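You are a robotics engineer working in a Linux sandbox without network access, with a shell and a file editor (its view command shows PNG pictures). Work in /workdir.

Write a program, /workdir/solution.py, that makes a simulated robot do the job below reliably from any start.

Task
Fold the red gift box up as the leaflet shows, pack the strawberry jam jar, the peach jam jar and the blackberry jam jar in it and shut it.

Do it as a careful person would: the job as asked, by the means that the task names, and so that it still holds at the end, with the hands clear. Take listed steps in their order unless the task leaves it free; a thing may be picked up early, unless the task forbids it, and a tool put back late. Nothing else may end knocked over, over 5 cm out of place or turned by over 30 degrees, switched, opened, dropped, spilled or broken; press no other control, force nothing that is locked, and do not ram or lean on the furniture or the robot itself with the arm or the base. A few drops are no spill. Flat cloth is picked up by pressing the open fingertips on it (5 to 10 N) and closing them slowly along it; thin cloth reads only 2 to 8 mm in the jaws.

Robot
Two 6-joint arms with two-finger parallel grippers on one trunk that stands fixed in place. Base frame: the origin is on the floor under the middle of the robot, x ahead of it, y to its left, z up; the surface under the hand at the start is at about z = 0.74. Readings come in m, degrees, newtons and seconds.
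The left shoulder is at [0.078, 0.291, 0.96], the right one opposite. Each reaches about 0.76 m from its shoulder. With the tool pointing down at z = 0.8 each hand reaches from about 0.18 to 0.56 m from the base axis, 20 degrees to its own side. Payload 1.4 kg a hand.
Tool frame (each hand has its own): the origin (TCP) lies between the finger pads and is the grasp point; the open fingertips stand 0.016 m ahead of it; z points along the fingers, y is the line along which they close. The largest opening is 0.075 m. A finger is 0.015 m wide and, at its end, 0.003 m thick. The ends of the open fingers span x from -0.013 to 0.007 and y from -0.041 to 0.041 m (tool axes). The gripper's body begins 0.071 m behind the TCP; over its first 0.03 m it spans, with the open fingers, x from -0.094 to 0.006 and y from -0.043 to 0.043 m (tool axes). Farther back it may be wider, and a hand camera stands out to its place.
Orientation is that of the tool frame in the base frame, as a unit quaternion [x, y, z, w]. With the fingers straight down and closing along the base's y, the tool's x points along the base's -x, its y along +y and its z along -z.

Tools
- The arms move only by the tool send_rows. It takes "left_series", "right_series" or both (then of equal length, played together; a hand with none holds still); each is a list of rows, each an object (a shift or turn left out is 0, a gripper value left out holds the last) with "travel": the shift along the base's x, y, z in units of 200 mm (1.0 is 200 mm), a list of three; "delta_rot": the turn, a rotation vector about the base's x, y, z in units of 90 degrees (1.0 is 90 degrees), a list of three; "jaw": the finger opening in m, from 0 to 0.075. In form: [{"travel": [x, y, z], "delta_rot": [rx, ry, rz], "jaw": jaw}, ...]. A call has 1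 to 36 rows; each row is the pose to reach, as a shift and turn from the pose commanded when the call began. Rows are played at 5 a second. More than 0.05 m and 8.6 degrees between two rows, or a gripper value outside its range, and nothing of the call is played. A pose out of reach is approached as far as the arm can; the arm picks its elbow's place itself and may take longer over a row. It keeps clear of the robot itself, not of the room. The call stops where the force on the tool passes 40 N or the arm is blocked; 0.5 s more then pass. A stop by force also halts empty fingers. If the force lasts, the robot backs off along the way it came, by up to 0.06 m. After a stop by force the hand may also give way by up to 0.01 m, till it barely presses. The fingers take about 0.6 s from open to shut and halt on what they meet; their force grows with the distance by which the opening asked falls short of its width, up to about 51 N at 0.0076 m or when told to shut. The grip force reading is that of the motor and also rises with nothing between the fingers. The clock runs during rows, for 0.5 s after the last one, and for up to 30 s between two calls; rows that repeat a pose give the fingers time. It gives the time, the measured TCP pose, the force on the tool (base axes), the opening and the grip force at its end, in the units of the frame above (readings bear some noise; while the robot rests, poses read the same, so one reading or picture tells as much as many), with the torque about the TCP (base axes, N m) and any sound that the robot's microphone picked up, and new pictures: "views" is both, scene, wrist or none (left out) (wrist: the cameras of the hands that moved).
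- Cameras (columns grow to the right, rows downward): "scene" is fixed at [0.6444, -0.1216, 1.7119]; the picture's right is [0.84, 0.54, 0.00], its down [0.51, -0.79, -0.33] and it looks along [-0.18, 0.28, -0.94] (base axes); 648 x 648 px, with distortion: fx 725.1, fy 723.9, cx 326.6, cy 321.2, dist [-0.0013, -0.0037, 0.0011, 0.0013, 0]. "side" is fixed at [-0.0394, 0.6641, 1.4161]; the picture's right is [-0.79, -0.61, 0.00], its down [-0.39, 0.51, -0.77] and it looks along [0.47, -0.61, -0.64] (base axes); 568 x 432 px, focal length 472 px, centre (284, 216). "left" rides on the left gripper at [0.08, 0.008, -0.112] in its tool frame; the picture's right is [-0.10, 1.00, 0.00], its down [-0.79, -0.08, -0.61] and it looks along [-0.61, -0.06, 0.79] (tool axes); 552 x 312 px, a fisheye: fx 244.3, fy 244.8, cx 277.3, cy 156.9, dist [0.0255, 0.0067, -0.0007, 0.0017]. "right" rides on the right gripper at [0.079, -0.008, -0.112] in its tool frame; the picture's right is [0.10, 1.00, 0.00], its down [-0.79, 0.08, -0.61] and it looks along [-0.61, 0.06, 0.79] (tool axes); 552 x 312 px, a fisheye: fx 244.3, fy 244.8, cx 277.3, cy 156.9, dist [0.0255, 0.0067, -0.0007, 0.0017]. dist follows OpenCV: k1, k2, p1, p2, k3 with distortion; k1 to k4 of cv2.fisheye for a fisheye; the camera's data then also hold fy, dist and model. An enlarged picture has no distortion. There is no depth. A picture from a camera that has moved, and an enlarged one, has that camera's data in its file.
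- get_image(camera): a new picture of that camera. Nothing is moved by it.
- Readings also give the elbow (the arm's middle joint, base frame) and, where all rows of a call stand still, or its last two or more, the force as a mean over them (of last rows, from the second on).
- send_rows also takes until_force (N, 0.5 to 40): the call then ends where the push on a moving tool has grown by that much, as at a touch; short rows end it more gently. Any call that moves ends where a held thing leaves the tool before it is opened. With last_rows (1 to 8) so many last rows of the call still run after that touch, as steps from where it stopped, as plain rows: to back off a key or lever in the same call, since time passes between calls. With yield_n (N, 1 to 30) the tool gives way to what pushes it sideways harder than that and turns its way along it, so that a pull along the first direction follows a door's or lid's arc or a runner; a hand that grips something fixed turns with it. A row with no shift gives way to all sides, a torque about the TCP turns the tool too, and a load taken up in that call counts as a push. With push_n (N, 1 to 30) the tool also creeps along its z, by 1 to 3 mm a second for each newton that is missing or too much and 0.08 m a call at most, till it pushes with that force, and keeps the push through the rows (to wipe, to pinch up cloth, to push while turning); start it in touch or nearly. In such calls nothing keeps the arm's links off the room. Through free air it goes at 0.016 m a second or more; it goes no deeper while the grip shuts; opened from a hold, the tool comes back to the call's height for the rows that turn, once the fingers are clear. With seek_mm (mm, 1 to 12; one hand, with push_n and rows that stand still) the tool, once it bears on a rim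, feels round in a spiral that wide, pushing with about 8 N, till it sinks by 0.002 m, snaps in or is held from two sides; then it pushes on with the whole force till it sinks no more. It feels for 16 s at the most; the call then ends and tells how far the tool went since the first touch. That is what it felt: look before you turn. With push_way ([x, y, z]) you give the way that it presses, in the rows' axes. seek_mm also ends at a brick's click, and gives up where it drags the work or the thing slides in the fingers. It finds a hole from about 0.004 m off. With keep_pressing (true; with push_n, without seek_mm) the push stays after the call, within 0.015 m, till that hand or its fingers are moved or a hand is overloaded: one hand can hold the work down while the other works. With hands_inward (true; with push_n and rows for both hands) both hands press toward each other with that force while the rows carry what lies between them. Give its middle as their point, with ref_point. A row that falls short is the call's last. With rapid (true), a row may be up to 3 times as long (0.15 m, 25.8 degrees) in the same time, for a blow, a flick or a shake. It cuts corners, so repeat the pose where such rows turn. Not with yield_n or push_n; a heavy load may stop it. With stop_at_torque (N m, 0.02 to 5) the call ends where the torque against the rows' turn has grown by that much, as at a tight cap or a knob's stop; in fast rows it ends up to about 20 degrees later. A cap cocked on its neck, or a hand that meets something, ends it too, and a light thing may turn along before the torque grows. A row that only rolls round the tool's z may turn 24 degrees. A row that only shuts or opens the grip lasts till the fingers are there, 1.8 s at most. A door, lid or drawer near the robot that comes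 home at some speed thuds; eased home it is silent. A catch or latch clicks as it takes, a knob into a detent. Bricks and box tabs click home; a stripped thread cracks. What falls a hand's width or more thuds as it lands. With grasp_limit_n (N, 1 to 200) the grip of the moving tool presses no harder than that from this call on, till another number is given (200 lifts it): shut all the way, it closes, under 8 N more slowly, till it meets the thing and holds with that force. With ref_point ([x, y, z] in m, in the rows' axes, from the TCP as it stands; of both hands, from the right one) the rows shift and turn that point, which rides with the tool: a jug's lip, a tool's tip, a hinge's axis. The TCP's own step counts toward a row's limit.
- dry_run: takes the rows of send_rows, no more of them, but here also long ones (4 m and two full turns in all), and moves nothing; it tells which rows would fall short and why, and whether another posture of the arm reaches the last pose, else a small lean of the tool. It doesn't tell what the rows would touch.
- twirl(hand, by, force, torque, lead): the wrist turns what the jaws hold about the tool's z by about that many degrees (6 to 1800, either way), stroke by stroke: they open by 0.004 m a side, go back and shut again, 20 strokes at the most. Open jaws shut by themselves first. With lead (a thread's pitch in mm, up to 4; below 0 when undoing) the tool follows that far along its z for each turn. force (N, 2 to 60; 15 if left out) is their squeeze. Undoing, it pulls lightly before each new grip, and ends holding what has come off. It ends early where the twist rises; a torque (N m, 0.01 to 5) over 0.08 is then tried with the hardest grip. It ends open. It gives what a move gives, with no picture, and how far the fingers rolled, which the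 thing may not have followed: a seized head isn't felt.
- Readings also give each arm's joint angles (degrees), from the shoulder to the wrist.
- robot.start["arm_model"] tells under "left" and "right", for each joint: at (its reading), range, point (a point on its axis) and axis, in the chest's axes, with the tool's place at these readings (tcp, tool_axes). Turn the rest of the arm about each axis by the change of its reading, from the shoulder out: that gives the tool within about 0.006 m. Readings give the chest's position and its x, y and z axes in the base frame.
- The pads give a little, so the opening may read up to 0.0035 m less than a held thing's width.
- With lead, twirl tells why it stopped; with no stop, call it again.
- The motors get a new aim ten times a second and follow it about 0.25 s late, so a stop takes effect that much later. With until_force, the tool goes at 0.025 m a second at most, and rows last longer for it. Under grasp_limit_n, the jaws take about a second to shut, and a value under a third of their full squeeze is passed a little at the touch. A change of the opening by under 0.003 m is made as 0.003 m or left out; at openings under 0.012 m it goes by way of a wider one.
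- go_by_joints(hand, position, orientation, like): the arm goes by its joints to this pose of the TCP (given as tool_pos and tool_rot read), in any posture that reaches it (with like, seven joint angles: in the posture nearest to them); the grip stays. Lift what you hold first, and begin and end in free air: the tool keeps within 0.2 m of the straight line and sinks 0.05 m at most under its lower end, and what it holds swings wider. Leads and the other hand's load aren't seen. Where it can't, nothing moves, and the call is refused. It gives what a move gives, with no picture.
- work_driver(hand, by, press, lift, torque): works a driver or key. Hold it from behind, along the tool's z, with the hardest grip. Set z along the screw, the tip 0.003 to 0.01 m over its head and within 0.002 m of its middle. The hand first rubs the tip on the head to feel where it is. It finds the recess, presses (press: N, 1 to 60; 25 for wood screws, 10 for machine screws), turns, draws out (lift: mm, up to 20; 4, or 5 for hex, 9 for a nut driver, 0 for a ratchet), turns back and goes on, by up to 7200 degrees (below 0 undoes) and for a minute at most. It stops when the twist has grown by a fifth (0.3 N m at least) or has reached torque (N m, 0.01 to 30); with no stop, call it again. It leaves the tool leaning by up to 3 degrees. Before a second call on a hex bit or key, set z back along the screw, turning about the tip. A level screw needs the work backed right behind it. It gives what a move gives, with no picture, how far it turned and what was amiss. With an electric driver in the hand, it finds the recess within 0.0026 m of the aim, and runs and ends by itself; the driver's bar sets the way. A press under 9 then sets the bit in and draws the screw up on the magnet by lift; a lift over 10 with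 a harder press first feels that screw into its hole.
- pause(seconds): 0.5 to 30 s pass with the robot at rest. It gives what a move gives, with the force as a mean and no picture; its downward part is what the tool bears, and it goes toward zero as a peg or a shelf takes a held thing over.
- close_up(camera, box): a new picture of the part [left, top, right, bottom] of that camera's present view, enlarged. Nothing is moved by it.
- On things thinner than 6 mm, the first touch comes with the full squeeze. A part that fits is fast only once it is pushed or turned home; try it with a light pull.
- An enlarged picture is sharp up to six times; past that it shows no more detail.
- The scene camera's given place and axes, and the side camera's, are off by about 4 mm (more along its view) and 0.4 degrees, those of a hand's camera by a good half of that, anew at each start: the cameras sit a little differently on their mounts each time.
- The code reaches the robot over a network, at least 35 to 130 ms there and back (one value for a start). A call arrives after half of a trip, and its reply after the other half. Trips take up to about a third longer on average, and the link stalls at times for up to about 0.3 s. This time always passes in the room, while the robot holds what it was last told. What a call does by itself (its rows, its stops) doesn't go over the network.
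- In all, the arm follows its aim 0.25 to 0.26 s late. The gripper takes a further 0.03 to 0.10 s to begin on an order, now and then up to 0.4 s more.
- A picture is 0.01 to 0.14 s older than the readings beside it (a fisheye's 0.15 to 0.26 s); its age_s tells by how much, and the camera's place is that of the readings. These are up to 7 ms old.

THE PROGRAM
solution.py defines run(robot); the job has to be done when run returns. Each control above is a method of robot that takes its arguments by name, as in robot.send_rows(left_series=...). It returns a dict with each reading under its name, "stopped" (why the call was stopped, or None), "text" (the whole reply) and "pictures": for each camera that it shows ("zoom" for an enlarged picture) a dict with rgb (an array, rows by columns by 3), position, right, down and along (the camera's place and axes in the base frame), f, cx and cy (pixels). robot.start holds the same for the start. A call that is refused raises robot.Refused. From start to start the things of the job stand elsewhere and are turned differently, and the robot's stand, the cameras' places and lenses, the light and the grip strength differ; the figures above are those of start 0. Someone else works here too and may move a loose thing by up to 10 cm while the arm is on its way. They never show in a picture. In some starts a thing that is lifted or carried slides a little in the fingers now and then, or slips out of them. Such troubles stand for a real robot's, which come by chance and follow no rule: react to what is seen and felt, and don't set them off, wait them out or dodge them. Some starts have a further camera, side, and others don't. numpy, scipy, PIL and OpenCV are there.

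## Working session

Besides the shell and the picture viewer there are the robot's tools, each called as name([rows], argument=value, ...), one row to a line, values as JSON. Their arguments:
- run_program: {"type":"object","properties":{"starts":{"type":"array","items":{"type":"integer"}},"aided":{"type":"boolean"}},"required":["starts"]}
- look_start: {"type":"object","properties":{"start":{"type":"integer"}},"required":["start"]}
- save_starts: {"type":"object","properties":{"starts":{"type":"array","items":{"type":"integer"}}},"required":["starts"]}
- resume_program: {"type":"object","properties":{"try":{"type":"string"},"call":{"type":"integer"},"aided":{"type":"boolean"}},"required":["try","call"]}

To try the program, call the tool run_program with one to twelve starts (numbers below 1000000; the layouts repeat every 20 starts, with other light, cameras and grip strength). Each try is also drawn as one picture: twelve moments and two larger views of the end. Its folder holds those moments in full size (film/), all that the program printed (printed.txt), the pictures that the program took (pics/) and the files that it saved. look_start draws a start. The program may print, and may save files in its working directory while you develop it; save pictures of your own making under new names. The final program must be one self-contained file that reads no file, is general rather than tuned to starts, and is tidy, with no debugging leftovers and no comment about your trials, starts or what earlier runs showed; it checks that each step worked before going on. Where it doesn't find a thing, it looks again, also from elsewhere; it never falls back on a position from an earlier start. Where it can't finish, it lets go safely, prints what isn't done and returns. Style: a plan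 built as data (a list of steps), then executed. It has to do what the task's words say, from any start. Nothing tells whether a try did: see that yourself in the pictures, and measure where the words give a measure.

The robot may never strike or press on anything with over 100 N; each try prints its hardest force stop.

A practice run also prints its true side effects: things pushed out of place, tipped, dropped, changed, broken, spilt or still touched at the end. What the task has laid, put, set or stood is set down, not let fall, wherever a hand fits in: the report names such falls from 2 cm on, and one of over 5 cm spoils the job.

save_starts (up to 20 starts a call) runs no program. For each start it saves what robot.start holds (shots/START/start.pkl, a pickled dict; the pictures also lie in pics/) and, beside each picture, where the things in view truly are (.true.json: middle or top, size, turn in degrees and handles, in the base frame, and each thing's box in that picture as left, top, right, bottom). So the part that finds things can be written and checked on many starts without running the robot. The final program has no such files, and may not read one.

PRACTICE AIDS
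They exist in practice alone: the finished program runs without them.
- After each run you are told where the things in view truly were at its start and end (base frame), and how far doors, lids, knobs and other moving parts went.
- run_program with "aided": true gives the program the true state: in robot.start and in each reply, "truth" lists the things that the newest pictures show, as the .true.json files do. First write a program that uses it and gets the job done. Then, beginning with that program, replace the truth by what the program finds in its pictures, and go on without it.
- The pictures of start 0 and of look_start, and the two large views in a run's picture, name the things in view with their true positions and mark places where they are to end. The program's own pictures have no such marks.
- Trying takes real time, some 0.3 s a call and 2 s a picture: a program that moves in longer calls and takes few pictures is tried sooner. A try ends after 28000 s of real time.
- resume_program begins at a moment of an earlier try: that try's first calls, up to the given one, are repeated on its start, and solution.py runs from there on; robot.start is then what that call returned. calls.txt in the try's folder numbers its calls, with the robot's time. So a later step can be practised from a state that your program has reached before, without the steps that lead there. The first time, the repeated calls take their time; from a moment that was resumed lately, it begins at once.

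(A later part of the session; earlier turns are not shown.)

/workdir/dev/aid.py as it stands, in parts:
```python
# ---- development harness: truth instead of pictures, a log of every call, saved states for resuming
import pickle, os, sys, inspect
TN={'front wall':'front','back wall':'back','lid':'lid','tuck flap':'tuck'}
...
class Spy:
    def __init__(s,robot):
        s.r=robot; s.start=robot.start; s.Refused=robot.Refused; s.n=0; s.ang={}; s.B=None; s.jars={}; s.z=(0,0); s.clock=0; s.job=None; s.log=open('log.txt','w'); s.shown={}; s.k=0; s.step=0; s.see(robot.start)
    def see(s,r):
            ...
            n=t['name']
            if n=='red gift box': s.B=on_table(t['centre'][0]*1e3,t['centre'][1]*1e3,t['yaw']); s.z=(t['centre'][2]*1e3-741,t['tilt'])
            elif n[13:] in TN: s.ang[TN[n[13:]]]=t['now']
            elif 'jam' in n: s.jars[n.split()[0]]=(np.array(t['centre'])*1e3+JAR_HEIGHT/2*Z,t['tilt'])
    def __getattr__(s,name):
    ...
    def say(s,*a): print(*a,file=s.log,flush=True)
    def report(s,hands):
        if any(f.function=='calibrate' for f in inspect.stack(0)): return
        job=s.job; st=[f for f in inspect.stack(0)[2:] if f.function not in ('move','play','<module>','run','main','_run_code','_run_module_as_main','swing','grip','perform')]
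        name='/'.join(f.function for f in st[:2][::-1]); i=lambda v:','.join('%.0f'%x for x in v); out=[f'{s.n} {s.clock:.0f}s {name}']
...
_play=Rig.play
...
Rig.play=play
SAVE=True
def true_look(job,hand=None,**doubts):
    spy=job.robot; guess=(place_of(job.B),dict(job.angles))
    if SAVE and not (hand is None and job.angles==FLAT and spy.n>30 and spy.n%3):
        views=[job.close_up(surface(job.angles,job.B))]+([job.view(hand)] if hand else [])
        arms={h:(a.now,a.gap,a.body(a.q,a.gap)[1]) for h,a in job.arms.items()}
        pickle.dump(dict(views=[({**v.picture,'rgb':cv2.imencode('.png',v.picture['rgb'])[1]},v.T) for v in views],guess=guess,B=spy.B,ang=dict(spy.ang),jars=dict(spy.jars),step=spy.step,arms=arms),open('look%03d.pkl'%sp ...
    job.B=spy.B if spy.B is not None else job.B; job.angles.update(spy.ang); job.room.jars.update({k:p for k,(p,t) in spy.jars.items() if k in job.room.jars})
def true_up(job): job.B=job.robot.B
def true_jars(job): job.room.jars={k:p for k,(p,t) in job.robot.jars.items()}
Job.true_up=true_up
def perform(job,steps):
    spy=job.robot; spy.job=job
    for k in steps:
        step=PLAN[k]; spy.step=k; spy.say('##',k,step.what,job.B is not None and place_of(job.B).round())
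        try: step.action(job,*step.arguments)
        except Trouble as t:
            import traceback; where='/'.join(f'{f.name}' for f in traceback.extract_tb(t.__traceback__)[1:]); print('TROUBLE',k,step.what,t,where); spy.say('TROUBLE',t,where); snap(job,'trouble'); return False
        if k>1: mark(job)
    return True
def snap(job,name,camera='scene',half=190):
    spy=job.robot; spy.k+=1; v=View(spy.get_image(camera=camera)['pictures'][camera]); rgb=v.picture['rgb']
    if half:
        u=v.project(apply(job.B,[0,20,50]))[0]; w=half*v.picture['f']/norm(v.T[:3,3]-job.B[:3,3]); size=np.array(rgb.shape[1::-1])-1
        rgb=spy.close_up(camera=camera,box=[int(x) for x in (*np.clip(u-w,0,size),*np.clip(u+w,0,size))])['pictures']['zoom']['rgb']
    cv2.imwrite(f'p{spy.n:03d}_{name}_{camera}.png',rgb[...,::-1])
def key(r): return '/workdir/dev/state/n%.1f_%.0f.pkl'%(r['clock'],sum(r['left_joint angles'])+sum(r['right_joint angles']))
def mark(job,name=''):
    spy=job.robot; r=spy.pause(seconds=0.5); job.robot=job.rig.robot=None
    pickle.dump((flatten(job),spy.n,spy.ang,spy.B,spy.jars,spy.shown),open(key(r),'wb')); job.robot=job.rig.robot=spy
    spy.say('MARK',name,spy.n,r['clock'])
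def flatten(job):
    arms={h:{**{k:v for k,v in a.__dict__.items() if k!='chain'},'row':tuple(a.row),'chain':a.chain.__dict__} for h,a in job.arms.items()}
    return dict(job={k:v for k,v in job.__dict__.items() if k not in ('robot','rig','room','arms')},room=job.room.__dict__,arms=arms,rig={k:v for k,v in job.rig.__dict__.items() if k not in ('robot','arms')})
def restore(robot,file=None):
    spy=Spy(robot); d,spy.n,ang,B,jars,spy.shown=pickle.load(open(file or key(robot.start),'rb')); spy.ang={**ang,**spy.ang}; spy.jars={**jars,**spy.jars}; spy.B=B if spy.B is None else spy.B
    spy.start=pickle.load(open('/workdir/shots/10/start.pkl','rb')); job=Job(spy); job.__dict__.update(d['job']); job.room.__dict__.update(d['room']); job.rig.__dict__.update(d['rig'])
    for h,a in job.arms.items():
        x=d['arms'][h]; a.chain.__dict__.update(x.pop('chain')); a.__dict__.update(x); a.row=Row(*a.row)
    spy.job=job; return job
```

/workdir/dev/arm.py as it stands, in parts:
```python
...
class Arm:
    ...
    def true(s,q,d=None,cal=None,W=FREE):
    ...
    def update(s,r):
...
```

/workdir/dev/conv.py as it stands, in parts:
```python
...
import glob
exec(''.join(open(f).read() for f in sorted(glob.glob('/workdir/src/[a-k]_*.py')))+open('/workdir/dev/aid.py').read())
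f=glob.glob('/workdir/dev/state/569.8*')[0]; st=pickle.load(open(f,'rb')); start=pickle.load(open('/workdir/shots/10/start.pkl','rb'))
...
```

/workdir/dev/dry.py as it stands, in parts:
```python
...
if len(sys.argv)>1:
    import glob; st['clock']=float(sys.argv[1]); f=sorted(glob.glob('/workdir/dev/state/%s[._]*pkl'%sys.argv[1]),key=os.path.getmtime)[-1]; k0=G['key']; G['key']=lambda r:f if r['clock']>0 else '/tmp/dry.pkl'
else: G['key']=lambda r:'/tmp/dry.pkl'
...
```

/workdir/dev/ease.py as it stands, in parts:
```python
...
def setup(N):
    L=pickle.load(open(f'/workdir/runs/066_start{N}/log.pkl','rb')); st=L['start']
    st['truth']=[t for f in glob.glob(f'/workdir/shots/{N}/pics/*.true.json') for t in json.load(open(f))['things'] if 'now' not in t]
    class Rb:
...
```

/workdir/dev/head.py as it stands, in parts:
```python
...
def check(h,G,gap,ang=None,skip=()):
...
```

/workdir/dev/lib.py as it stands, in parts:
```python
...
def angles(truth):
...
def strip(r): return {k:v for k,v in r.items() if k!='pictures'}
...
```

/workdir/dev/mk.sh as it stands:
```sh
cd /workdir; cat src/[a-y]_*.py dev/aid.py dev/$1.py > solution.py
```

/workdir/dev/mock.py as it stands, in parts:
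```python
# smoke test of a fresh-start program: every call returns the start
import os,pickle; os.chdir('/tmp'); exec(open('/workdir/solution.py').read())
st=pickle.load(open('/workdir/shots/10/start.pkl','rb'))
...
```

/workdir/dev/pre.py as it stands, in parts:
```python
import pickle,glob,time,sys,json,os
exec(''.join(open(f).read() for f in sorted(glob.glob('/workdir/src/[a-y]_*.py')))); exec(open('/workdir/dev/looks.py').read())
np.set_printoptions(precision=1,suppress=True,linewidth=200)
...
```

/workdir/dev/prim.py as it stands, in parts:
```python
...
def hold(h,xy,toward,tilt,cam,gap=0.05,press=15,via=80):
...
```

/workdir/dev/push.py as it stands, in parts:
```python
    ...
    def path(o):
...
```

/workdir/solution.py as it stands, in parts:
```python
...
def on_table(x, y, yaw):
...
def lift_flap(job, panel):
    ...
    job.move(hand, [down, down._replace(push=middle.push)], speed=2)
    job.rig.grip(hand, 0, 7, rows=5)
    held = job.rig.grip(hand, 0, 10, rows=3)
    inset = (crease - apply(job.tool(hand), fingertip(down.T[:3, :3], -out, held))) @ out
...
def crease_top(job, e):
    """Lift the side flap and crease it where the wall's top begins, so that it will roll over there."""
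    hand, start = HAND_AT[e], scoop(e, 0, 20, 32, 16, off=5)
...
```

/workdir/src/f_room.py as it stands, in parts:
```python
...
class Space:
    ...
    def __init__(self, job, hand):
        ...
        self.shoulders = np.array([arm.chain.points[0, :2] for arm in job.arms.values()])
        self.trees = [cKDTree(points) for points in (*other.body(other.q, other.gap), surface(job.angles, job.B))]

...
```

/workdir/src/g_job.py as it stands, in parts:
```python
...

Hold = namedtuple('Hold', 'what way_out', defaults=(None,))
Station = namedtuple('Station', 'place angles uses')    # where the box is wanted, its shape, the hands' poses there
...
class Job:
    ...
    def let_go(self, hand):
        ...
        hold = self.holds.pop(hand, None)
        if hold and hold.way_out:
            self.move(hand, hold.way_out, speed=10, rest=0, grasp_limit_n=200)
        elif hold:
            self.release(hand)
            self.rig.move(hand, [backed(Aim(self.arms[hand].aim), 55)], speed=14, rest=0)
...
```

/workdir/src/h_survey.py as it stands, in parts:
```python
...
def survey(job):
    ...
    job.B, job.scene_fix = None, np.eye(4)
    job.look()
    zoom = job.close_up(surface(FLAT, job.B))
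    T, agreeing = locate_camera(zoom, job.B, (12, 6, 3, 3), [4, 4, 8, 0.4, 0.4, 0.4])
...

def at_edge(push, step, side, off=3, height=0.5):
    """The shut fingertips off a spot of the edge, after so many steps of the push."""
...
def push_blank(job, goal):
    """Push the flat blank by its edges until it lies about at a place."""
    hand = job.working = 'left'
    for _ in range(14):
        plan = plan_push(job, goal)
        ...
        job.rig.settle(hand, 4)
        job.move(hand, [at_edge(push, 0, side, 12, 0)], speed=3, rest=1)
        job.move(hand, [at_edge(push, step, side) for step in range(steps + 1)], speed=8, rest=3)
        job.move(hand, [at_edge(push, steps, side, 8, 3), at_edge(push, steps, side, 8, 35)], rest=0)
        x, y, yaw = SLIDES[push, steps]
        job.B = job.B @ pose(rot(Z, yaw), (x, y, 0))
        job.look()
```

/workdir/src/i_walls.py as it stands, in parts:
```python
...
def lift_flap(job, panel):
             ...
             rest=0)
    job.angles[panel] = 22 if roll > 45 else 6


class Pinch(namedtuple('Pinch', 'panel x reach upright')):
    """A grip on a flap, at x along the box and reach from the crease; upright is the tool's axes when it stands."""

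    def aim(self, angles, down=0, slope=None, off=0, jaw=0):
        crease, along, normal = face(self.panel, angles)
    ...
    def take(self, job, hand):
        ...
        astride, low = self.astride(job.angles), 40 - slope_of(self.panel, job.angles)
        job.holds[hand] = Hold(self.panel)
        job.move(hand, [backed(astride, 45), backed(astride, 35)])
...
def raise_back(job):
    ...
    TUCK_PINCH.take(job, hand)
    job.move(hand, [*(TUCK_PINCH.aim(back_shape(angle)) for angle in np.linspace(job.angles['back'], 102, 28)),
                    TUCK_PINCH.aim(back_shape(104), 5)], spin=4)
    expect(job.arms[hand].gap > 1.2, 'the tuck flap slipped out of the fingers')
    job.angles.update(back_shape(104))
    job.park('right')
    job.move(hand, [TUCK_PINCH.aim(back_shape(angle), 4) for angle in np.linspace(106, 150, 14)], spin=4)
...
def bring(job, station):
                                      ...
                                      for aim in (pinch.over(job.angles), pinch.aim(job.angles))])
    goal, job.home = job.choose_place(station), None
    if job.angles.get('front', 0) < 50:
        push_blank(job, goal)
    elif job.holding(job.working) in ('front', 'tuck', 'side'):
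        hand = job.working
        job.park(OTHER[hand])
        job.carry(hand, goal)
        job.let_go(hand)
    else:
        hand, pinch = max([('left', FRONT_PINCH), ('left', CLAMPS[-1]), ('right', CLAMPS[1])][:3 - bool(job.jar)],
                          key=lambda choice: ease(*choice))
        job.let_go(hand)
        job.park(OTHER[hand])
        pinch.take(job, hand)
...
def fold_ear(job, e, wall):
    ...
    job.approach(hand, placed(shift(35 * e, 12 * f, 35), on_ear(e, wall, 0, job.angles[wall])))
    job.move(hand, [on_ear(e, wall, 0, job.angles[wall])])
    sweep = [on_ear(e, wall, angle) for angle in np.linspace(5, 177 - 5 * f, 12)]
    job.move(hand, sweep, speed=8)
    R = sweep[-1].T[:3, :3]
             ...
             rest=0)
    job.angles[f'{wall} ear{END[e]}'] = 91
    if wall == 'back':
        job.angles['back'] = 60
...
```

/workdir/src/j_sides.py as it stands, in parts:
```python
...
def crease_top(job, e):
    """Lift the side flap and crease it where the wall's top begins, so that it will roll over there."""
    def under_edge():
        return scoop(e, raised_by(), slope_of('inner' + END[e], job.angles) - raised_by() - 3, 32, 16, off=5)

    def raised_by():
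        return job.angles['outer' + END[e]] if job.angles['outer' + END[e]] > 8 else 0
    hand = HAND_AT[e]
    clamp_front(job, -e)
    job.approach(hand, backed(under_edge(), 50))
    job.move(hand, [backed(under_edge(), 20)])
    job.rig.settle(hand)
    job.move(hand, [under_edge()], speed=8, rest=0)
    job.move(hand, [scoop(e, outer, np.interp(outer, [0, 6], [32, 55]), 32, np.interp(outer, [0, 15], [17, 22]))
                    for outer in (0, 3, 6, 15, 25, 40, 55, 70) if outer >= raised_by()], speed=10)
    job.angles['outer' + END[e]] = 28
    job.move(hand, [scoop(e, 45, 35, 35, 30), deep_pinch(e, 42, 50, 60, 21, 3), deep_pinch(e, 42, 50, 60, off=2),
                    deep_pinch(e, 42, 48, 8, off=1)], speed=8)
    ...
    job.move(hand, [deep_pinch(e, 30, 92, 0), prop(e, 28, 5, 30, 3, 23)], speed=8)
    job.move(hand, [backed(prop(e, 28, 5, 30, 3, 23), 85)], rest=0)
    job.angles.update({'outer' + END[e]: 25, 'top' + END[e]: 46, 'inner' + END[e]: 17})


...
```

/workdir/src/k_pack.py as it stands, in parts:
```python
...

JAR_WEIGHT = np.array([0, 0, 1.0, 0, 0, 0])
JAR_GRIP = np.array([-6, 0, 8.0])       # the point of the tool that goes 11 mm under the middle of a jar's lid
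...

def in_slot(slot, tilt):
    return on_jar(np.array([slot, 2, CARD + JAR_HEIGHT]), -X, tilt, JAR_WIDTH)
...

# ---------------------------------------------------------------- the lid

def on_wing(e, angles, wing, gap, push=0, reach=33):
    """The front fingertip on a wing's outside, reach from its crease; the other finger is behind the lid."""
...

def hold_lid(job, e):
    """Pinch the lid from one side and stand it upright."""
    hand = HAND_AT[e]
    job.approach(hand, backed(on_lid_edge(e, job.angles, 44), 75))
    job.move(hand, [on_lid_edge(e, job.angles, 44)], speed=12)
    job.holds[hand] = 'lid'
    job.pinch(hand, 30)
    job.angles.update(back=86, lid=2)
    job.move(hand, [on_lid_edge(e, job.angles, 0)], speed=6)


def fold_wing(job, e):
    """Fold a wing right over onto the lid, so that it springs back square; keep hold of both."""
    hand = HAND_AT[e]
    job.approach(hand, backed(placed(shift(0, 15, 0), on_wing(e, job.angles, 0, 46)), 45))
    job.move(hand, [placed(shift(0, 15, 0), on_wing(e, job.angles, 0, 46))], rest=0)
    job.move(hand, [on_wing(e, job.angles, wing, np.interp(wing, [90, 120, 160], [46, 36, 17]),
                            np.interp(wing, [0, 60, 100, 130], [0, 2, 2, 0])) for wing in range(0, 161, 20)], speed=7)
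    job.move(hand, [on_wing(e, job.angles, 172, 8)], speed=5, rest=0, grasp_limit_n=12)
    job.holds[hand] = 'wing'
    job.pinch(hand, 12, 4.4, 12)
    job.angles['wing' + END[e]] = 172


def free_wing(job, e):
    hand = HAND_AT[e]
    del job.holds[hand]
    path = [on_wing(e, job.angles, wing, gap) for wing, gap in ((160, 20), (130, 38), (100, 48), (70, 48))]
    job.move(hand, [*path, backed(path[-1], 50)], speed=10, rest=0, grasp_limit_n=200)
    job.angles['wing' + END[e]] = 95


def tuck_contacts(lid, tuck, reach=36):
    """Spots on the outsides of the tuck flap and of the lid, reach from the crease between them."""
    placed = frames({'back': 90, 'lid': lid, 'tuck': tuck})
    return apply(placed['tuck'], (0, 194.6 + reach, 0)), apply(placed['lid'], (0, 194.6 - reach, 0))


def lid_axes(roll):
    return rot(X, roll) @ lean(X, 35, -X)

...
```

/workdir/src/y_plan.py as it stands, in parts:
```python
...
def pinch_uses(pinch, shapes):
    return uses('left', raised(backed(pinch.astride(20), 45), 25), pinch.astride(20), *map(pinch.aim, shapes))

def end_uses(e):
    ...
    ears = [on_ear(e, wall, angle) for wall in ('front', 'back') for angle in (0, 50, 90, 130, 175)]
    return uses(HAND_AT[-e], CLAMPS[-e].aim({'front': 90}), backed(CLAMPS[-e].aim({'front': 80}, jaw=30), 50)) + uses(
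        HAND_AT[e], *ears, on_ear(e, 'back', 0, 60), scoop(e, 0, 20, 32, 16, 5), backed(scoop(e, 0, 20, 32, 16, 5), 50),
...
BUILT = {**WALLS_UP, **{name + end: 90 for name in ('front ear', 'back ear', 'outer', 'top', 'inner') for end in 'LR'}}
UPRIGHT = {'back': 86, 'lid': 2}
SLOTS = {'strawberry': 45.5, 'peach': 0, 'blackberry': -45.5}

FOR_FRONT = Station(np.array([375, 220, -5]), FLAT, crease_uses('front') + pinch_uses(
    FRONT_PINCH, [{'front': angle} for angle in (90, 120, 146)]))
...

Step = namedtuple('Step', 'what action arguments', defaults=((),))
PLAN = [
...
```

```bash
cd /workdir; cat > dev/ed.py <<'E'
def sub(f,a,b,n=1):
    f='/workdir/src/'+f+'.py'; s=open(f).read(); assert a in s,(f,a); open(f,'w').write(s.replace(a,b) if n==0 else s.replace(a,b,n))
def between(f,a,b,new):
    f='/workdir/src/'+f+'.py'; s=open(f).read(); i=s.index(a); j=s.index(b,i) if b else len(s); open(f,'w').write(s[:i]+new+s[j:])
E
python3 - <<'E'
exec(open('/workdir/dev/ed.py').read())
f='i_walls'
between(f,"    goal, job.home = job.choose_place(station), None","    job.look()\n    job.home",'''    goal, job.home = job.choose_place(station), None
    holders = [hand for hand in job.holds if job.holding(hand) in ('front', 'tuck', 'side')]
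    if job.angles.get('front', 0) < 50:
        push_blank(job, goal)
    else:
        grips = [('left', FRONT_PINCH), ('left', CLAMPS[-1])] + [('right', CLAMPS[1])] * (not job.jar)
        hand, pinch = (holders[-1], None) if holders else max(grips, key=lambda grip: ease(*grip))
        job.park(OTHER[hand])
        if pinch:
            pinch.take(job, hand)
        job.carry(hand, goal)
        job.let_go(hand)
''')
sub(f,'''    job.move(hand, [*(TUCK_PINCH.aim(back_shape(angle)) for angle in np.linspace(job.angles['back'], 102, 28)),
                    TUCK_PINCH.aim(back_shape(104), 5)], spin=4)
    expect(job.arms[hand].gap > 1.2, 'the tuck flap slipped out of the fingers')
    job.angles.update(back_shape(104))
''','''    rising = [TUCK_PINCH.aim(back_shape(angle)) for angle in np.linspace(job.angles.get('back', 0), 102, 28)]
    job.angles.update(back_shape(104))
    job.move(hand, [*rising, TUCK_PINCH.aim(job.angles, 5)], spin=4)
    expect(job.arms[hand].gap > 1.2, 'the tuck flap slipped out of the fingers')
''')
sub(f,'''    job.move(hand, [on_ear(e, wall, 0, job.angles[wall])])
    sweep =''','''    job.move(hand, [on_ear(e, wall, 0, job.angles[wall])])
    job.angles[f'{wall} ear{END[e]}'] = 90
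    sweep =''')
sub(f,'''    job.angles[f'{wall} ear{END[e]}'] = 91
''','')
f='j_sides'
between(f,"    def under_edge():","    job.move(hand, [scoop(e, 45, 35, 35, 30)",'''    def under_edge():
        outer = job.angles.get('outer' + END[e], 0)
        return scoop(e, outer, slope_of('inner' + END[e], job.angles) - outer - 4, 32, 16, off=5)
    hand = HAND_AT[e]
    clamp_front(job, -e)
    job.approach(hand, backed(under_edge(), 50))
    job.move(hand, [backed(under_edge(), 20)])
    job.rig.settle(hand)
    job.move(hand, [under_edge()], speed=8, rest=0)
    lifting = [scoop(e, outer, np.interp(outer, [0, 6], [32, 55]), 32, np.interp(outer, [0, 15], [17, 22]))
               for outer in (0, 3, 6, 15, 25, 40, 55, 70) if outer >= job.angles.get('outer' + END[e], 0)]
    job.angles.update({'outer' + END[e]: 25, 'top' + END[e]: 46, 'inner' + END[e]: 17})
    job.move(hand, lifting, speed=10)
''')
sub(f,'''85)], rest=0)
    job.angles.update({'outer' + END[e]: 25, 'top' + END[e]: 46, 'inner' + END[e]: 17})
''','''85)], rest=0)
''')
f='h_survey'
sub(f,"    hand = job.working = 'left'\n","    hand, height = 'left', 0.0\n    job.working = hand\n")
sub(f,"def at_edge(push, step, side, off=3, height=0.5):","def at_edge(push, step, side, off, height):")
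sub(f,"at_edge(push, 0, side, 12, 0)], speed=3","at_edge(push, 0, side, 12, height - 0.5)], speed=3")
sub(f,"[at_edge(push, step, side) for step","[at_edge(push, step, side, 3, height) for step")
sub(f,'''        job.B = job.B @ pose(rot(Z, yaw), (x, y, 0))
        job.look()
''','''        before, job.B = job.B, job.B @ pose(rot(Z, yaw), (x, y, 0))
        job.look()
        if apart(before, job.B)[0] < 0.3 * np.hypot(x, y):
            height = max(height - 0.7, -2)
''')
f='k_pack'
between(f,"def in_slot(slot, tilt):","# ---------------------------------------------------------------- the lid",'''def in_slot(slot, tilt, y=2):
    return on_jar(np.array([slot, y, CARD + JAR_HEIGHT]), -X, tilt, None)


def in_box(job, top):
    return (abs(apply(inv(job.B), top)[:2]) < [82, 45]).all()


def is_packed(job, name):
    """Whether a jar stands about in its slot, clear of where the wings and the tuck flap will go."""
    return name in job.room.jars and (abs(apply(inv(job.B), job.room.jars[name])[:2] - [SLOTS[name], 3]) < 11).all()


def is_taken(job, name):
    return is_packed(job, name) or bool(job.jar) and job.jar.name == name and job.arms['right'].gap > 30


def choose_grasp(job, top, slot):
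    """The way to lean the right hand that leaves it most room, both at the jar and in the box."""
    def worth(azimuth, tilt):
        taking = [raised(on_jar(top, heading(azimuth), tilt, 60), up) for up in (0, 60)]
        return min(space.ease(taking), setting[tilt], 20) - 0.1 * abs(tilt - 20) - 0.02 * abs(azimuth - 50)
    space = Space(job, 'right')
    setting = {tilt: space.ease([placed(job.B, raised(in_slot(slot, tilt), up)) for up in (0, 75)])
               for tilt in range(20 if slot < 0 else 10, 36 if slot > 0 else 51, 5)}
    azimuths = [place_of(job.B)[2] + 180] if in_box(job, top) else range(-60, 151, 15)
    azimuth, tilt = max(product(azimuths, setting), key=lambda choice: worth(*choice))
    return heading(azimuth), tilt


def take_jar(job, name):
    """Look for a jar, look again from above it, take it by its lid and lift it."""
    hand = 'right'
    arm, job.jar = job.arms[hand], None
    arm.cargo = arm.cargo[:0]
    job.let_go(hand)
    top = job.look_for_jar(name)
    for _ in range(4):
        del job.room.jars[name]
        toward, tilt = choose_grasp(job, top, SLOTS[name])
        job.room.jars[name] = top
        job.travel(hand, raised(on_jar(top, toward, tilt, 60), 55))
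        seen = find_lid(job.view(hand), name, top, 60)
        if seen is not None and norm(seen - top) < 9:
            break
        top = job.look_for_jar(name)
    else:
        raise Trouble(f'the {name} jam jar does not stay put')
    top = (top + seen) / 2
    grasp = on_jar(top, toward, tilt, 60)
    job.rig.move(hand, [raised(grasp, 8), grasp], speed=12)
    job.rig.settle(hand)
    job.pinch(hand, 30, 36, 45)
    del job.room.jars[name]
    job.jar = Taken(name, tilt, grasp._replace(jaw=None))
    arm.cargo = apply(inv(arm.now), [top + JAR_WIDTH / 2 * heading(a) - JAR_HEIGHT * Z for a in range(0, 360, 30)])
    job.rig.move(hand, [raised(job.jar.grasp, 60)], speed=15, rest=0)


def open_and_rise(job):
    """Let go of a jar that stands."""
    arm, job.jar = job.arms['right'], None
    arm.cargo = arm.cargo[:0]
    job.rig.grip('right', 52)
    job.rig.move('right', [raised(Aim(arm.aim), 70)], speed=16, rest=0)


def set_jar(job, name):
    """Stand the jar that is in the fingers in its slot, and see that it is there."""
    hand, slot, tilt = 'right', SLOTS[name], job.jar.tilt
    job.approach(hand, raised(in_slot(75, tilt), 75))
    down, aside = in_slot(slot, tilt), in_slot(slot - 7 * (slot <= 0), tilt)._replace(push=JAR_WEIGHT)
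    job.move(hand, [placed(shift(0, 0, up), aside) for up in (72, 42)], speed=14)
    expect(job.arms[hand].gap > 30, f'the {name} jam jar slipped out of the fingers')
    job.rig.settle(hand)
    job.move(hand, [placed(shift(0, 0, 5), aside), raised(down, 3)._replace(push=JAR_WEIGHT), raised(down, -2)], speed=6)
    job.room.jars[name] = apply(job.B, (slot, 2, CARD + JAR_HEIGHT))
    open_and_rise(job)
    job.move(hand, [raised(in_slot(110, tilt), 75)], rest=0)
    job.look_for_jar(name)


def put_back(job):
    """Stand a jar that is still in the fingers where it was taken from."""
    if job.jar and job.arms['right'].gap > 30:
        job.travel('right', raised(job.jar.grasp, 55))
        job.rig.move('right', [raised(job.jar.grasp, 8), raised(job.jar.grasp, -3)], speed=8)
        open_and_rise(job)


''')
sub(f,"JAR_WEIGHT =","Taken = namedtuple('Taken', 'name tilt grasp')\nSLOTS = {'strawberry': 45.5, 'peach': 0, 'blackberry': -45.5}\nJAR_WEIGHT =")
between(f,"def hold_lid(job, e):","def tuck_contacts",'''def hold_lid(job, e):
    """Hold the lid upright from one side: by itself while that wing is flat, else together with the wing."""
    hand = HAND_AT[e]
    if hand in job.holds:
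        return
    if job.angles.get('wing' + END[e], 0) > 45:
        return press_wing(job, e)
    job.approach(hand, backed(on_lid_edge(e, job.angles, 44), 75))
    job.holds[hand] = Hold('lid')
    job.move(hand, [on_lid_edge(e, job.angles, 44)], speed=12)
    job.pinch(hand, 30)
    job.angles.update(UPRIGHT)
    job.move(hand, [on_lid_edge(e, job.angles, 0)], speed=6)


def press_wing(job, e):
    """Sweep a wing right over and pinch it to the lid."""
    def before():
        start = job.angles.get('wing' + END[e], 0)
        return on_wing(e, job.angles, start - 20, 46) if start > 20 else placed(15 * Y, on_wing(e, job.angles, 0, 46))
    hand, start = HAND_AT[e], job.angles.get('wing' + END[e], 0)
    job.approach(hand, backed(before(), 45))
    job.move(hand, [before()], rest=0)
    job.angles['wing' + END[e]] = 95
    job.move(hand, [on_wing(e, job.angles, wing, np.interp(wing, [90, 120, 160], [46, 36, 17]),
                            np.interp(wing, [0, 60, 100, 130], [0, 2, 2, 0]))
                    for wing in range(0, 161, 20) if wing > start - 20], speed=7)
    job.move(hand, [on_wing(e, job.angles, 172, 8)], speed=5, rest=0, grasp_limit_n=12)
    way_out = [on_wing(e, job.angles, wing, gap) for wing, gap in ((160, 20), (130, 38), (100, 48), (70, 48))]
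    job.holds[hand] = Hold('wing', [*way_out, backed(way_out[-1], 50)])
    job.pinch(hand, 12, 4.4, 12)


def fold_wing(job, e):
    """Fold a wing so far that it springs back square, while the other hand holds the lid."""
    hold_lid(job, -e)
    press_wing(job, e)


def clear_hands(job):
    for hand in HANDS:
        job.let_go(hand)
    for hand in HANDS:
        job.park(hand)
    job.look()


def are_clear(job):
    return not job.holds and not job.working


'''.replace("placed(15 * Y,","placed(shift(0, 15, 0),"))
sub(f,"def on_wing(e,","UPRIGHT = {'back': 86, 'lid': 2}\n\n\ndef on_wing(e,")
f='y_plan'
sub(f,"raised(backed(pinch.astride(20), 45), 25), pinch.astride(20), *map","pinch.over({pinch.panel: 20}), pinch.astride({pinch.panel: 20}), *map")
sub(f,"backed(CLAMPS[-e].aim({'front': 80}, jaw=30), 50)","CLAMPS[-e].over({'front': 80})")
sub(f,"""UPRIGHT = {'back': 86, 'lid': 2}
SLOTS = {'strawberry': 45.5, 'peach': 0, 'blackberry': -45.5}
""","")
between(f,"Step = namedtuple",None,'''# A step is finished when its check says so (without one: when it has run to its end) and its folds are at least so far.
Step = namedtuple('Step', 'what action arguments folds check', defaults=((), {}, None))
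SIDES = {-1: 'left', 1: 'right'}


def at_station(station):
    return Step('move the box to where the hands can work on it', bring, (station,), check=is_brought)


def lifting(what, panel):
    return Step(f'lift the {what} off the table', lift_flap, (panel,), {panel: 12})


def end_steps(e):
    return [*(Step(f'fold the {SIDES[e]} {wall} ear in', fold_ear, (e, wall), {f'{wall} ear{END[e]}': 76})
              for wall in ('back', 'front')),
            Step(f'crease the {SIDES[e]} side flap', crease_top, (e,), {'outer' + END[e]: 8})]


def jar_steps(name):
    return [Step(f'take the {name} jam jar', take_jar, (name,), check=is_taken),
            Step(f'stand the {name} jam jar in the box', set_jar, (name,), check=is_packed)]


# The plan, in stages.  Within a stage, a step that has come undone is done again.
PLAN = [
    [Step('find the blank and the jars', survey),
     *(Step(f'calibrate the {hand} arm', calibrate, (hand,)) for hand in HANDS[::-1])],
    [at_station(FOR_FRONT), lifting('front wall', 'front'), Step('fold the front wall up', raise_front, (), {'front': 55})],
    [at_station(FOR_BACK), lifting('tuck flap', 'tuck'), Step('fold the back wall up', raise_back, (), {'back': 50})],
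    [at_station(FOR_FLAPS), *(lifting(f'{SIDES[e]} side flap', 'inner' + END[e]) for e in (1, -1)), *end_steps(1)],
    [at_station(FOR_SIDES), *end_steps(-1)],
    [at_station(FOR_SIDES), *(Step(f'roll the {SIDES[e]} side wall in and lock it', build_side, (e,)) for e in END)],
    [at_station(FOR_JARS), *(step for name in SLOTS for step in jar_steps(name))],
    [at_station(FOR_JARS), *(Step(f'fold the {SIDES[e]} lid wing', fold_wing, (e,), {'wing' + END[e]: 80}) for e in (1, -1)),
     Step('let go of the wings', clear_hands, check=are_clear)],
    [at_station(FOR_JARS), Step('shut the lid', shut_lid), Step('take the hands away', clear_hands, check=are_clear)],
]
TRIES = 5


def is_finished(job, step):
    ran = step.check(job, *step.arguments) if step.check else step.what in job.done
    return ran and all(job.angles.get(name, 0) >= least for name, least in step.folds.items())


def perform(job, step):
    job.done.discard(step.what)
    try:
        step.action(job, *step.arguments)
        if step.folds and job.working not in job.holds:
            job.look()
        job.done.add(step.what)
    except (Trouble, job.robot.Refused) as trouble:
        print(f'Could not {step.what}: {trouble}.')
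        job.recover()


def work_through(job, stage):
    """Do the first unfinished step of a stage until none is left; gives the steps that could not be done."""
    tries = Counter()
    while left := [step for step in stage if not is_finished(job, step)]:
        step = left[0]
        tries[step.what] += 1
        if tries[step.what] > TRIES:
            break
        job.so_far_so_good = lambda: all(is_finished(job, before) for before in stage[:[*map(id, stage)].index(id(step))])
        perform(job, step)
    return left


def give_up(job, steps):
    with suppress(Trouble):
        put_back(job)
    job.recover()
    for hand in HANDS:
        with suppress(Trouble):
            job.park(hand)
    print('Not done:', '; '.join(dict.fromkeys(step.what for step in steps)) + '.')


def run(robot):
    job = Job(robot)
    for number, stage in enumerate(PLAN):
        if left := work_through(job, stage):
            return give_up(job, left + [step for later in PLAN[number + 1:] for step in later])
    print('The box is folded, packed and shut.')
''')
sub('f_room',"*other.body(other.q, other.gap), surface(job.angles, job.B))]","*other.body(other.q, other.gap), box)]")
sub('f_room',"        self.trees =","        box = np.zeros((1, 3)) if job.B is None else surface(job.angles, job.B)\n        self.trees =")
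E
```

```text
(no output)
```

```bash
cd /workdir; python3 - <<'E'
exec(open('/workdir/dev/ed.py').read())
f='y_plan'
sub(f,"lift_flap, (panel,), {panel: 12})","lift_flap, (panel,), check=is_lifted)")
between(f,"def work_through(","def give_up",'''def work_through(job, stage):
    """Do the first unfinished step of a stage until none is left; gives the steps that could not be done."""
    def unfinished():
        return [k for k, step in enumerate(stage) if not is_finished(job, step)]
    tries = Counter()
    job.so_far_so_good = lambda: all(k >= left[0] for k in unfinished())
    while (left := unfinished()) and tries[left[0]] < TRIES:
        tries[left[0]] += 1
        perform(job, stage[left[0]])
    return [stage[k] for k in left]


''')
f='i_walls'
sub(f,"    job.rig.grip(hand, 0, 7, rows=5)\n","    job.angles.setdefault(panel, 0)\n    job.rig.grip(hand, 0, 7, rows=5)\n")
sub(f,"    job.angles[panel] = 22 if roll > 45 else 6\n","""    job.angles[panel] = 22 if roll > 45 else 6
    job.look()


def is_lifted(job, panel):
    return slope_of(panel, job.angles) > 12
""")
sub(f,"job.holds[hand] = Hold(self.panel)","job.holds[hand] = Hold(self.panel, leaves={'front': 82} if self in CLAMPS.values() else {})") if 0 else None
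f='g_job'
sub(f,"Hold = namedtuple('Hold', 'what way_out', defaults=(None,))","Hold = namedtuple('Hold', 'what way_out leaves', defaults=(None, {}))   # leaves: the folds after letting go")
sub(f,'''        if hold and hold.way_out:
            self.move(hand, hold.way_out, speed=10, rest=0, grasp_limit_n=200)
        elif hold:
''','''        if not hold:
            return
        self.angles.update(hold.leaves)
        if hold.way_out:
            self.move(hand, hold.way_out, speed=10, rest=0, grasp_limit_n=200)
        else:
''')
f='k_pack'
sub(f,'''backed(way_out[-1], 50)])
    job.pinch(hand, 12, 4.4, 12)
''','''backed(way_out[-1], 50)], {'wing' + END[e]: 95})
    job.pinch(hand, 12, 4.4, 12)
    job.angles['wing' + END[e]] = 172
''')
sub(f,"raised(in_slot(110, tilt), 75)","raised(in_slot(190, tilt), 80)")
E
cp dev/aid.py dev/aid_old.py
python3 - <<'E'
s=open('/workdir/dev/aid.py').read()
s=s.replace("s.k=0; s.step=0;","s.k=0; s.step=0; s.D=None; s.fresh={};")
s=s.replace("""if n=='red gift box': s.B=on_table(t['centre'][0]*1e3,t['centre'][1]*1e3,t['yaw']);""","""if n=='red gift box': s.B0=on_table(t['centre'][0]*1e3,t['centre'][1]*1e3,t['yaw']); s.B=None if s.D is None else s.D@s.B0;""")
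s=s.replace("s.ang[TN[n[13:]]]=t['now']","s.ang[TN[n[13:]]]=t['now']; s.fresh[TN[n[13:]]]=s.n")
s=s.replace("elif 'jam' in n: s.jars[n.split()[0]]=(np.array(t['centre'])*1e3+JAR_HEIGHT/2*Z,t['tilt'])","elif 'jam' in n and s.D is not None: s.jars[n.split()[0]]=(apply(s.D,np.array(t['centre'])*1e3+JAR_HEIGHT/2*Z),t['tilt'])")
s=s.replace("'swing','grip','perform')","'swing','grip','perform','_perform','work_through','go')")
s=s[:s.index("SAVE=True")]+'''SAVE=True
_Fit=Fit.__init__
def fit_init(self,views,place,angles,doubts): self.given=(place,dict(angles),doubts); _Fit(self,views,place,angles,doubts); Fit.last=self
Fit.__init__=fit_init
_look=Job.look
def look(job):
    spy=job.robot; n=spy.n
    try: _look(job)
    finally:
        F=Fit.last
        if spy.D is None and job.B is not None: spy.D=job.B@inv(spy.B0); spy.B=job.B
        if spy.B is not None:
            e=place_of(inv(spy.B)@F.B); bad={k:v-spy.ang.get(k,0) for k,v in F.angles.items() if spy.fresh.get(k,0)>n and abs(v-spy.ang.get(k,0))>(12 if k[:3] in ('top','inn') and 'top'+k[-1] in F.angles else 4.5)}
            odd=bad or abs(e).max()>2.5 or F.share<.66 or spy.n-n>2
            if odd: spy.say('   LOOK',spy.n,e.round(1),'%.2f'%F.share,*[f'{k}:{spy.ang.get(k,0):.0f}{v:+.0f}' for k,v in bad.items()],'calls',spy.n-n)
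            if SAVE and (odd or len(job.angles)>2): pickle.dump(dict(views=[({**v.picture,'rgb':cv2.imencode('.jpg',v.picture['rgb'],[cv2.IMWRITE_JPEG_QUALITY,97,cv2.IMWRITE_JPEG_SAMPLING_FACTOR,cv2.IMWRITE_JPEG_SAMPLING_FACTOR_444])[1]},v.T) for v in F.views],guess=F.given,B=spy.B,ang=dict(spy.ang),fresh=[k for k in spy.ang if spy.fresh.get(k,0)>n],jars=dict(spy.jars),step=spy.step),open('look%03d.pkl'%spy.n,'wb'))
Job.look=look
_find_lid=find_lid
def find_lid(view,name,around,reach):
    p=_find_lid(view,name,around,reach); spy=SPY[0]
    if name in spy.jars: spy.say('   LID',name,reach,view.picture.get('model'),None if p is None else (p-spy.jars[name][0]).round(1))
    return p
SPY=[None]; STOP=[]
class Halt(BaseException): pass
_perform=perform
def perform(job,step):
    spy=job.robot; spy.job=job; SPY[0]=spy; spy.step=[k for k,st in enumerate(PLAN) if any(step is x for x in st)][0]
    if any(w in step.what if isinstance(w,str) else w==spy.step for w in STOP): raise Halt
    spy.say('##',spy.step,step.what,job.B is not None and place_of(job.B).round())
    def action(*a):
        try: step.action(*a)
        except Trouble as t:
            import traceback; where='/'.join(f'{f.name}' for f in traceback.extract_tb(t.__traceback__)[1:]); spy.say('TROUBLE',t,where); snap(job,'trouble'); raise
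    _perform(job,step._replace(action=action))
    if not is_finished(job,step): spy.say('UNFINISHED',{k:round(v) for k,v in job.angles.items()})
    if spy.step>0 or 'left' in step.what: mark(job)
def go(job,first=0):
    try:
        for k in range(first,len(PLAN)):
            if left:=work_through(job,PLAN[k]): job.robot.say('GIVE UP'); return give_up(job,left[:1])
        job.robot.say('FINISHED'); print('finished')
    except Halt: pass
    finally: snap(job,'end',half=130)
'''+s[s.index("def snap("):s.index("def mark(")]+'''def pack(x):
    if isinstance(x,tuple) and hasattr(x,'_fields'): return ('NT',type(x).__name__,[pack(v) for v in x])
    if isinstance(x,dict): return {k:pack(v) for k,v in x.items()}
    return [pack(v) for v in x] if isinstance(x,list) else x
def unpack(x):
    if isinstance(x,tuple) and len(x)==3 and isinstance(x[0],str) and x[0]=='NT': return globals()[x[1]](*map(unpack,x[2]))
    if isinstance(x,dict): return {k:unpack(v) for k,v in x.items()}
    return [unpack(v) for v in x] if isinstance(x,list) else x
def mark(job,name=''):
    spy=job.robot; r=spy.pause(seconds=0.5)
    arms={h:{**a.__dict__,'chain':a.chain.__dict__} for h,a in job.arms.items()}
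    d=dict(job={k:v for k,v in job.__dict__.items() if k not in ('robot','rig','room','arms','so_far_so_good')},room=job.room.__dict__,arms=arms,rig={k:v for k,v in job.rig.__dict__.items() if k not in ('robot','arms')},spy={k:getattr(spy,k) for k in 'n ang B B0 D jars shown step'.split()})
    pickle.dump(pack(d),open(key(r),'wb')); spy.say('MARK',name,spy.n,r['clock'])
def restore(robot,file=None):
    spy=Spy(robot); d=unpack(pickle.load(open(file or key(robot.start),'rb'))); spy.__dict__.update(d['spy'])
    spy.start=pickle.load(open('/workdir/shots/10/start.pkl','rb')); job=Job(spy); job.__dict__.update(d['job']); job.room.__dict__.update(d['room']); job.rig.__dict__.update(d['rig'])
    for h,a in job.arms.items():
        x=d['arms'][h]; a.chain.__dict__.update(x.pop('chain')); a.__dict__.update(x)
    spy.job=job; SPY[0]=spy; job.so_far_so_good=lambda:True; return job
'''
open('/workdir/dev/aid.py','w').write(s)
E
cat > dev/x2.py <<'E'
def run(robot):
    go(Job(Spy(robot)))
E
cat > dev/from.sh <<'E'
# usage: from.sh ["STOP list"]  -> builds a solution that resumes where the mark was made
cd /workdir; cat > dev/x4.py <<F
STOP[:]=[$1]
def run(robot):
    job=restore(robot); go(job,job.robot.step)
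F
sh dev/mk.sh x4
E
cat > dev/dry3.py <<'E'
# offline dry run on an ideal robot.  usage: [S=start] dry3.py [state clock]
import sys,os,glob,time
os.chdir('/tmp'); exec(open('/workdir/solution.py').read())
N=os.environ.get('S','10'); L=pickle.load(open(f'/workdir/runs/066_start{N}/log.pkl','rb')); st=L['start']
import json; st['truth']=[t for f in glob.glob(f'/workdir/shots/{N}/pics/*.true.json') for t in json.load(open(f))['things'] if 'now' not in t]
if len(sys.argv)>1:
    F=sorted(glob.glob('/workdir/dev/state/n%s*pkl'%sys.argv[1]),key=os.path.getmtime)[-1]; key=lambda r:F if r is st else '/tmp/dry.pkl'
else: key=lambda r:'/tmp/dry.pkl'
class Rb:
    start=st; Refused=KeyboardInterrupt; t=0.
    def send_rows(s,**k):
        s.t+=0.6+0.2*len(k.get('left_series') or k['right_series']); return dict(st,stopped=None,clock=s.t,truth=[],text='')
    def get_image(s,camera): return dict(pictures={**st['pictures'],**L['scene']['pictures']})
    def close_up(s,**k): return dict(pictures=L['zoom']['pictures'] if s.t<9 and not hasattr(s,'z') else dict(zoom=L['scene']['pictures']['scene']))
    def go_by_joints(s,**k): return dict(st,clock=s.t,truth=[])
    def pause(s,**k): return dict(st,clock=s.t,truth=[])
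Arm.read=lambda s,r:None if hasattr(s,'q') else s.__dict__.update(q=np.array(r[s.side+'_joint angles'],float)[JOINTS],gap=75)
snap=lambda *a,**k:None; _expect=expect; expect=lambda f,t:None if 'fingers' in t or 'roll over' in t else _expect(f,t)
W={}; PLAN[0][1:]=[]; real_look=Job.look; Job.look=lambda job:real_look(job) if job.B is None else None
real_jar=Job.look_for_jar
def jar(job,name): rb.z=1; return job.room.jars[name] if name in job.room.jars else real_jar(job,name)
Job.look_for_jar=jar; lid0=find_lid; find_lid=lambda v,n,a,r:a if r==60 else lid0(v,n,a,r)
def play(self,plans,*a,**k):
    job=self.robot.job
    name='/'.join(f.function for f in [f for f in inspect.stack(0)[1:] if f.function not in ('move','play','<module>','run','main','swing','grip','perform','action')][:2][::-1]); name=str(self.robot.step)+name
    for h,rows in plans.items():
        sp=Space(job,h); arm=job.arms[h]; w=W.setdefault((name,h[0]),{})
        for row in rows[::2]:
            H,Lk=arm.body(row.q,max(row.jaw,40*('jar' in name))); d=dict(joint=arm.chain.margin(row.q),trunk=sp.from_trunk(row.q,row.jaw),room=min(job.room.clearance(H).min(),job.room.clearance(Lk).min()-42),arms=min(t.query(P)[0].min()-a-b for t,a in zip(sp.trees,(0,42)) for P,b in ((H,0),(Lk,42)))-20)
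            for x,v in d.items(): w[x]=min(w.get(x,999),round(v))
    r=_play(self,plans,*a,**k)
    for h in plans: a=job.arms[h]; a.q=a.row.q; a.gap=max(a.row.jaw,40 if self.robot.step==6 and h=='right' else 2.5) if a.row.jaw or 'lift_flap' not in name else 58
    self.clicks+=1; self.robot.last=st; return r
Rig.play=play; rb=Rb(); t0=time.process_time()
try: run(rb)
finally:
    for k,w in W.items():
        bad={x:v for x,v in w.items() if v<2}
        if bad: print(*k,bad,end='; ')
    print(); T=open('log.txt').read().split('\n'); print(*[b.split()[1]+b[b.index('['):].strip().replace(' ','') for a,b in zip([l for l in T if l[:2]=='##'],[l for l in T if l[:2]=='##'][1:]) if 'move the box' in a and '[' in b])
    print('sim %.0f s, cpu %.0f s'%(rb.t,time.process_time()-t0))
E
sh dev/mk.sh x2; python3 -m pyflakes solution.py 2>/dev/null | head; python3 dev/dry3.py
```

```text
finished
1bring/push_blank l {'trunk': -2}; 5roll_side/squeeze_side l {'arms': -4}; 6take_jar/pinch r {'room': 0}; 
1[371.219.-5.] 2[385.160.-19.] 3[374.225.-90.] 4[390.220.-81.] 6[385.85.-90.]
sim 704 s, cpu 21 s
```

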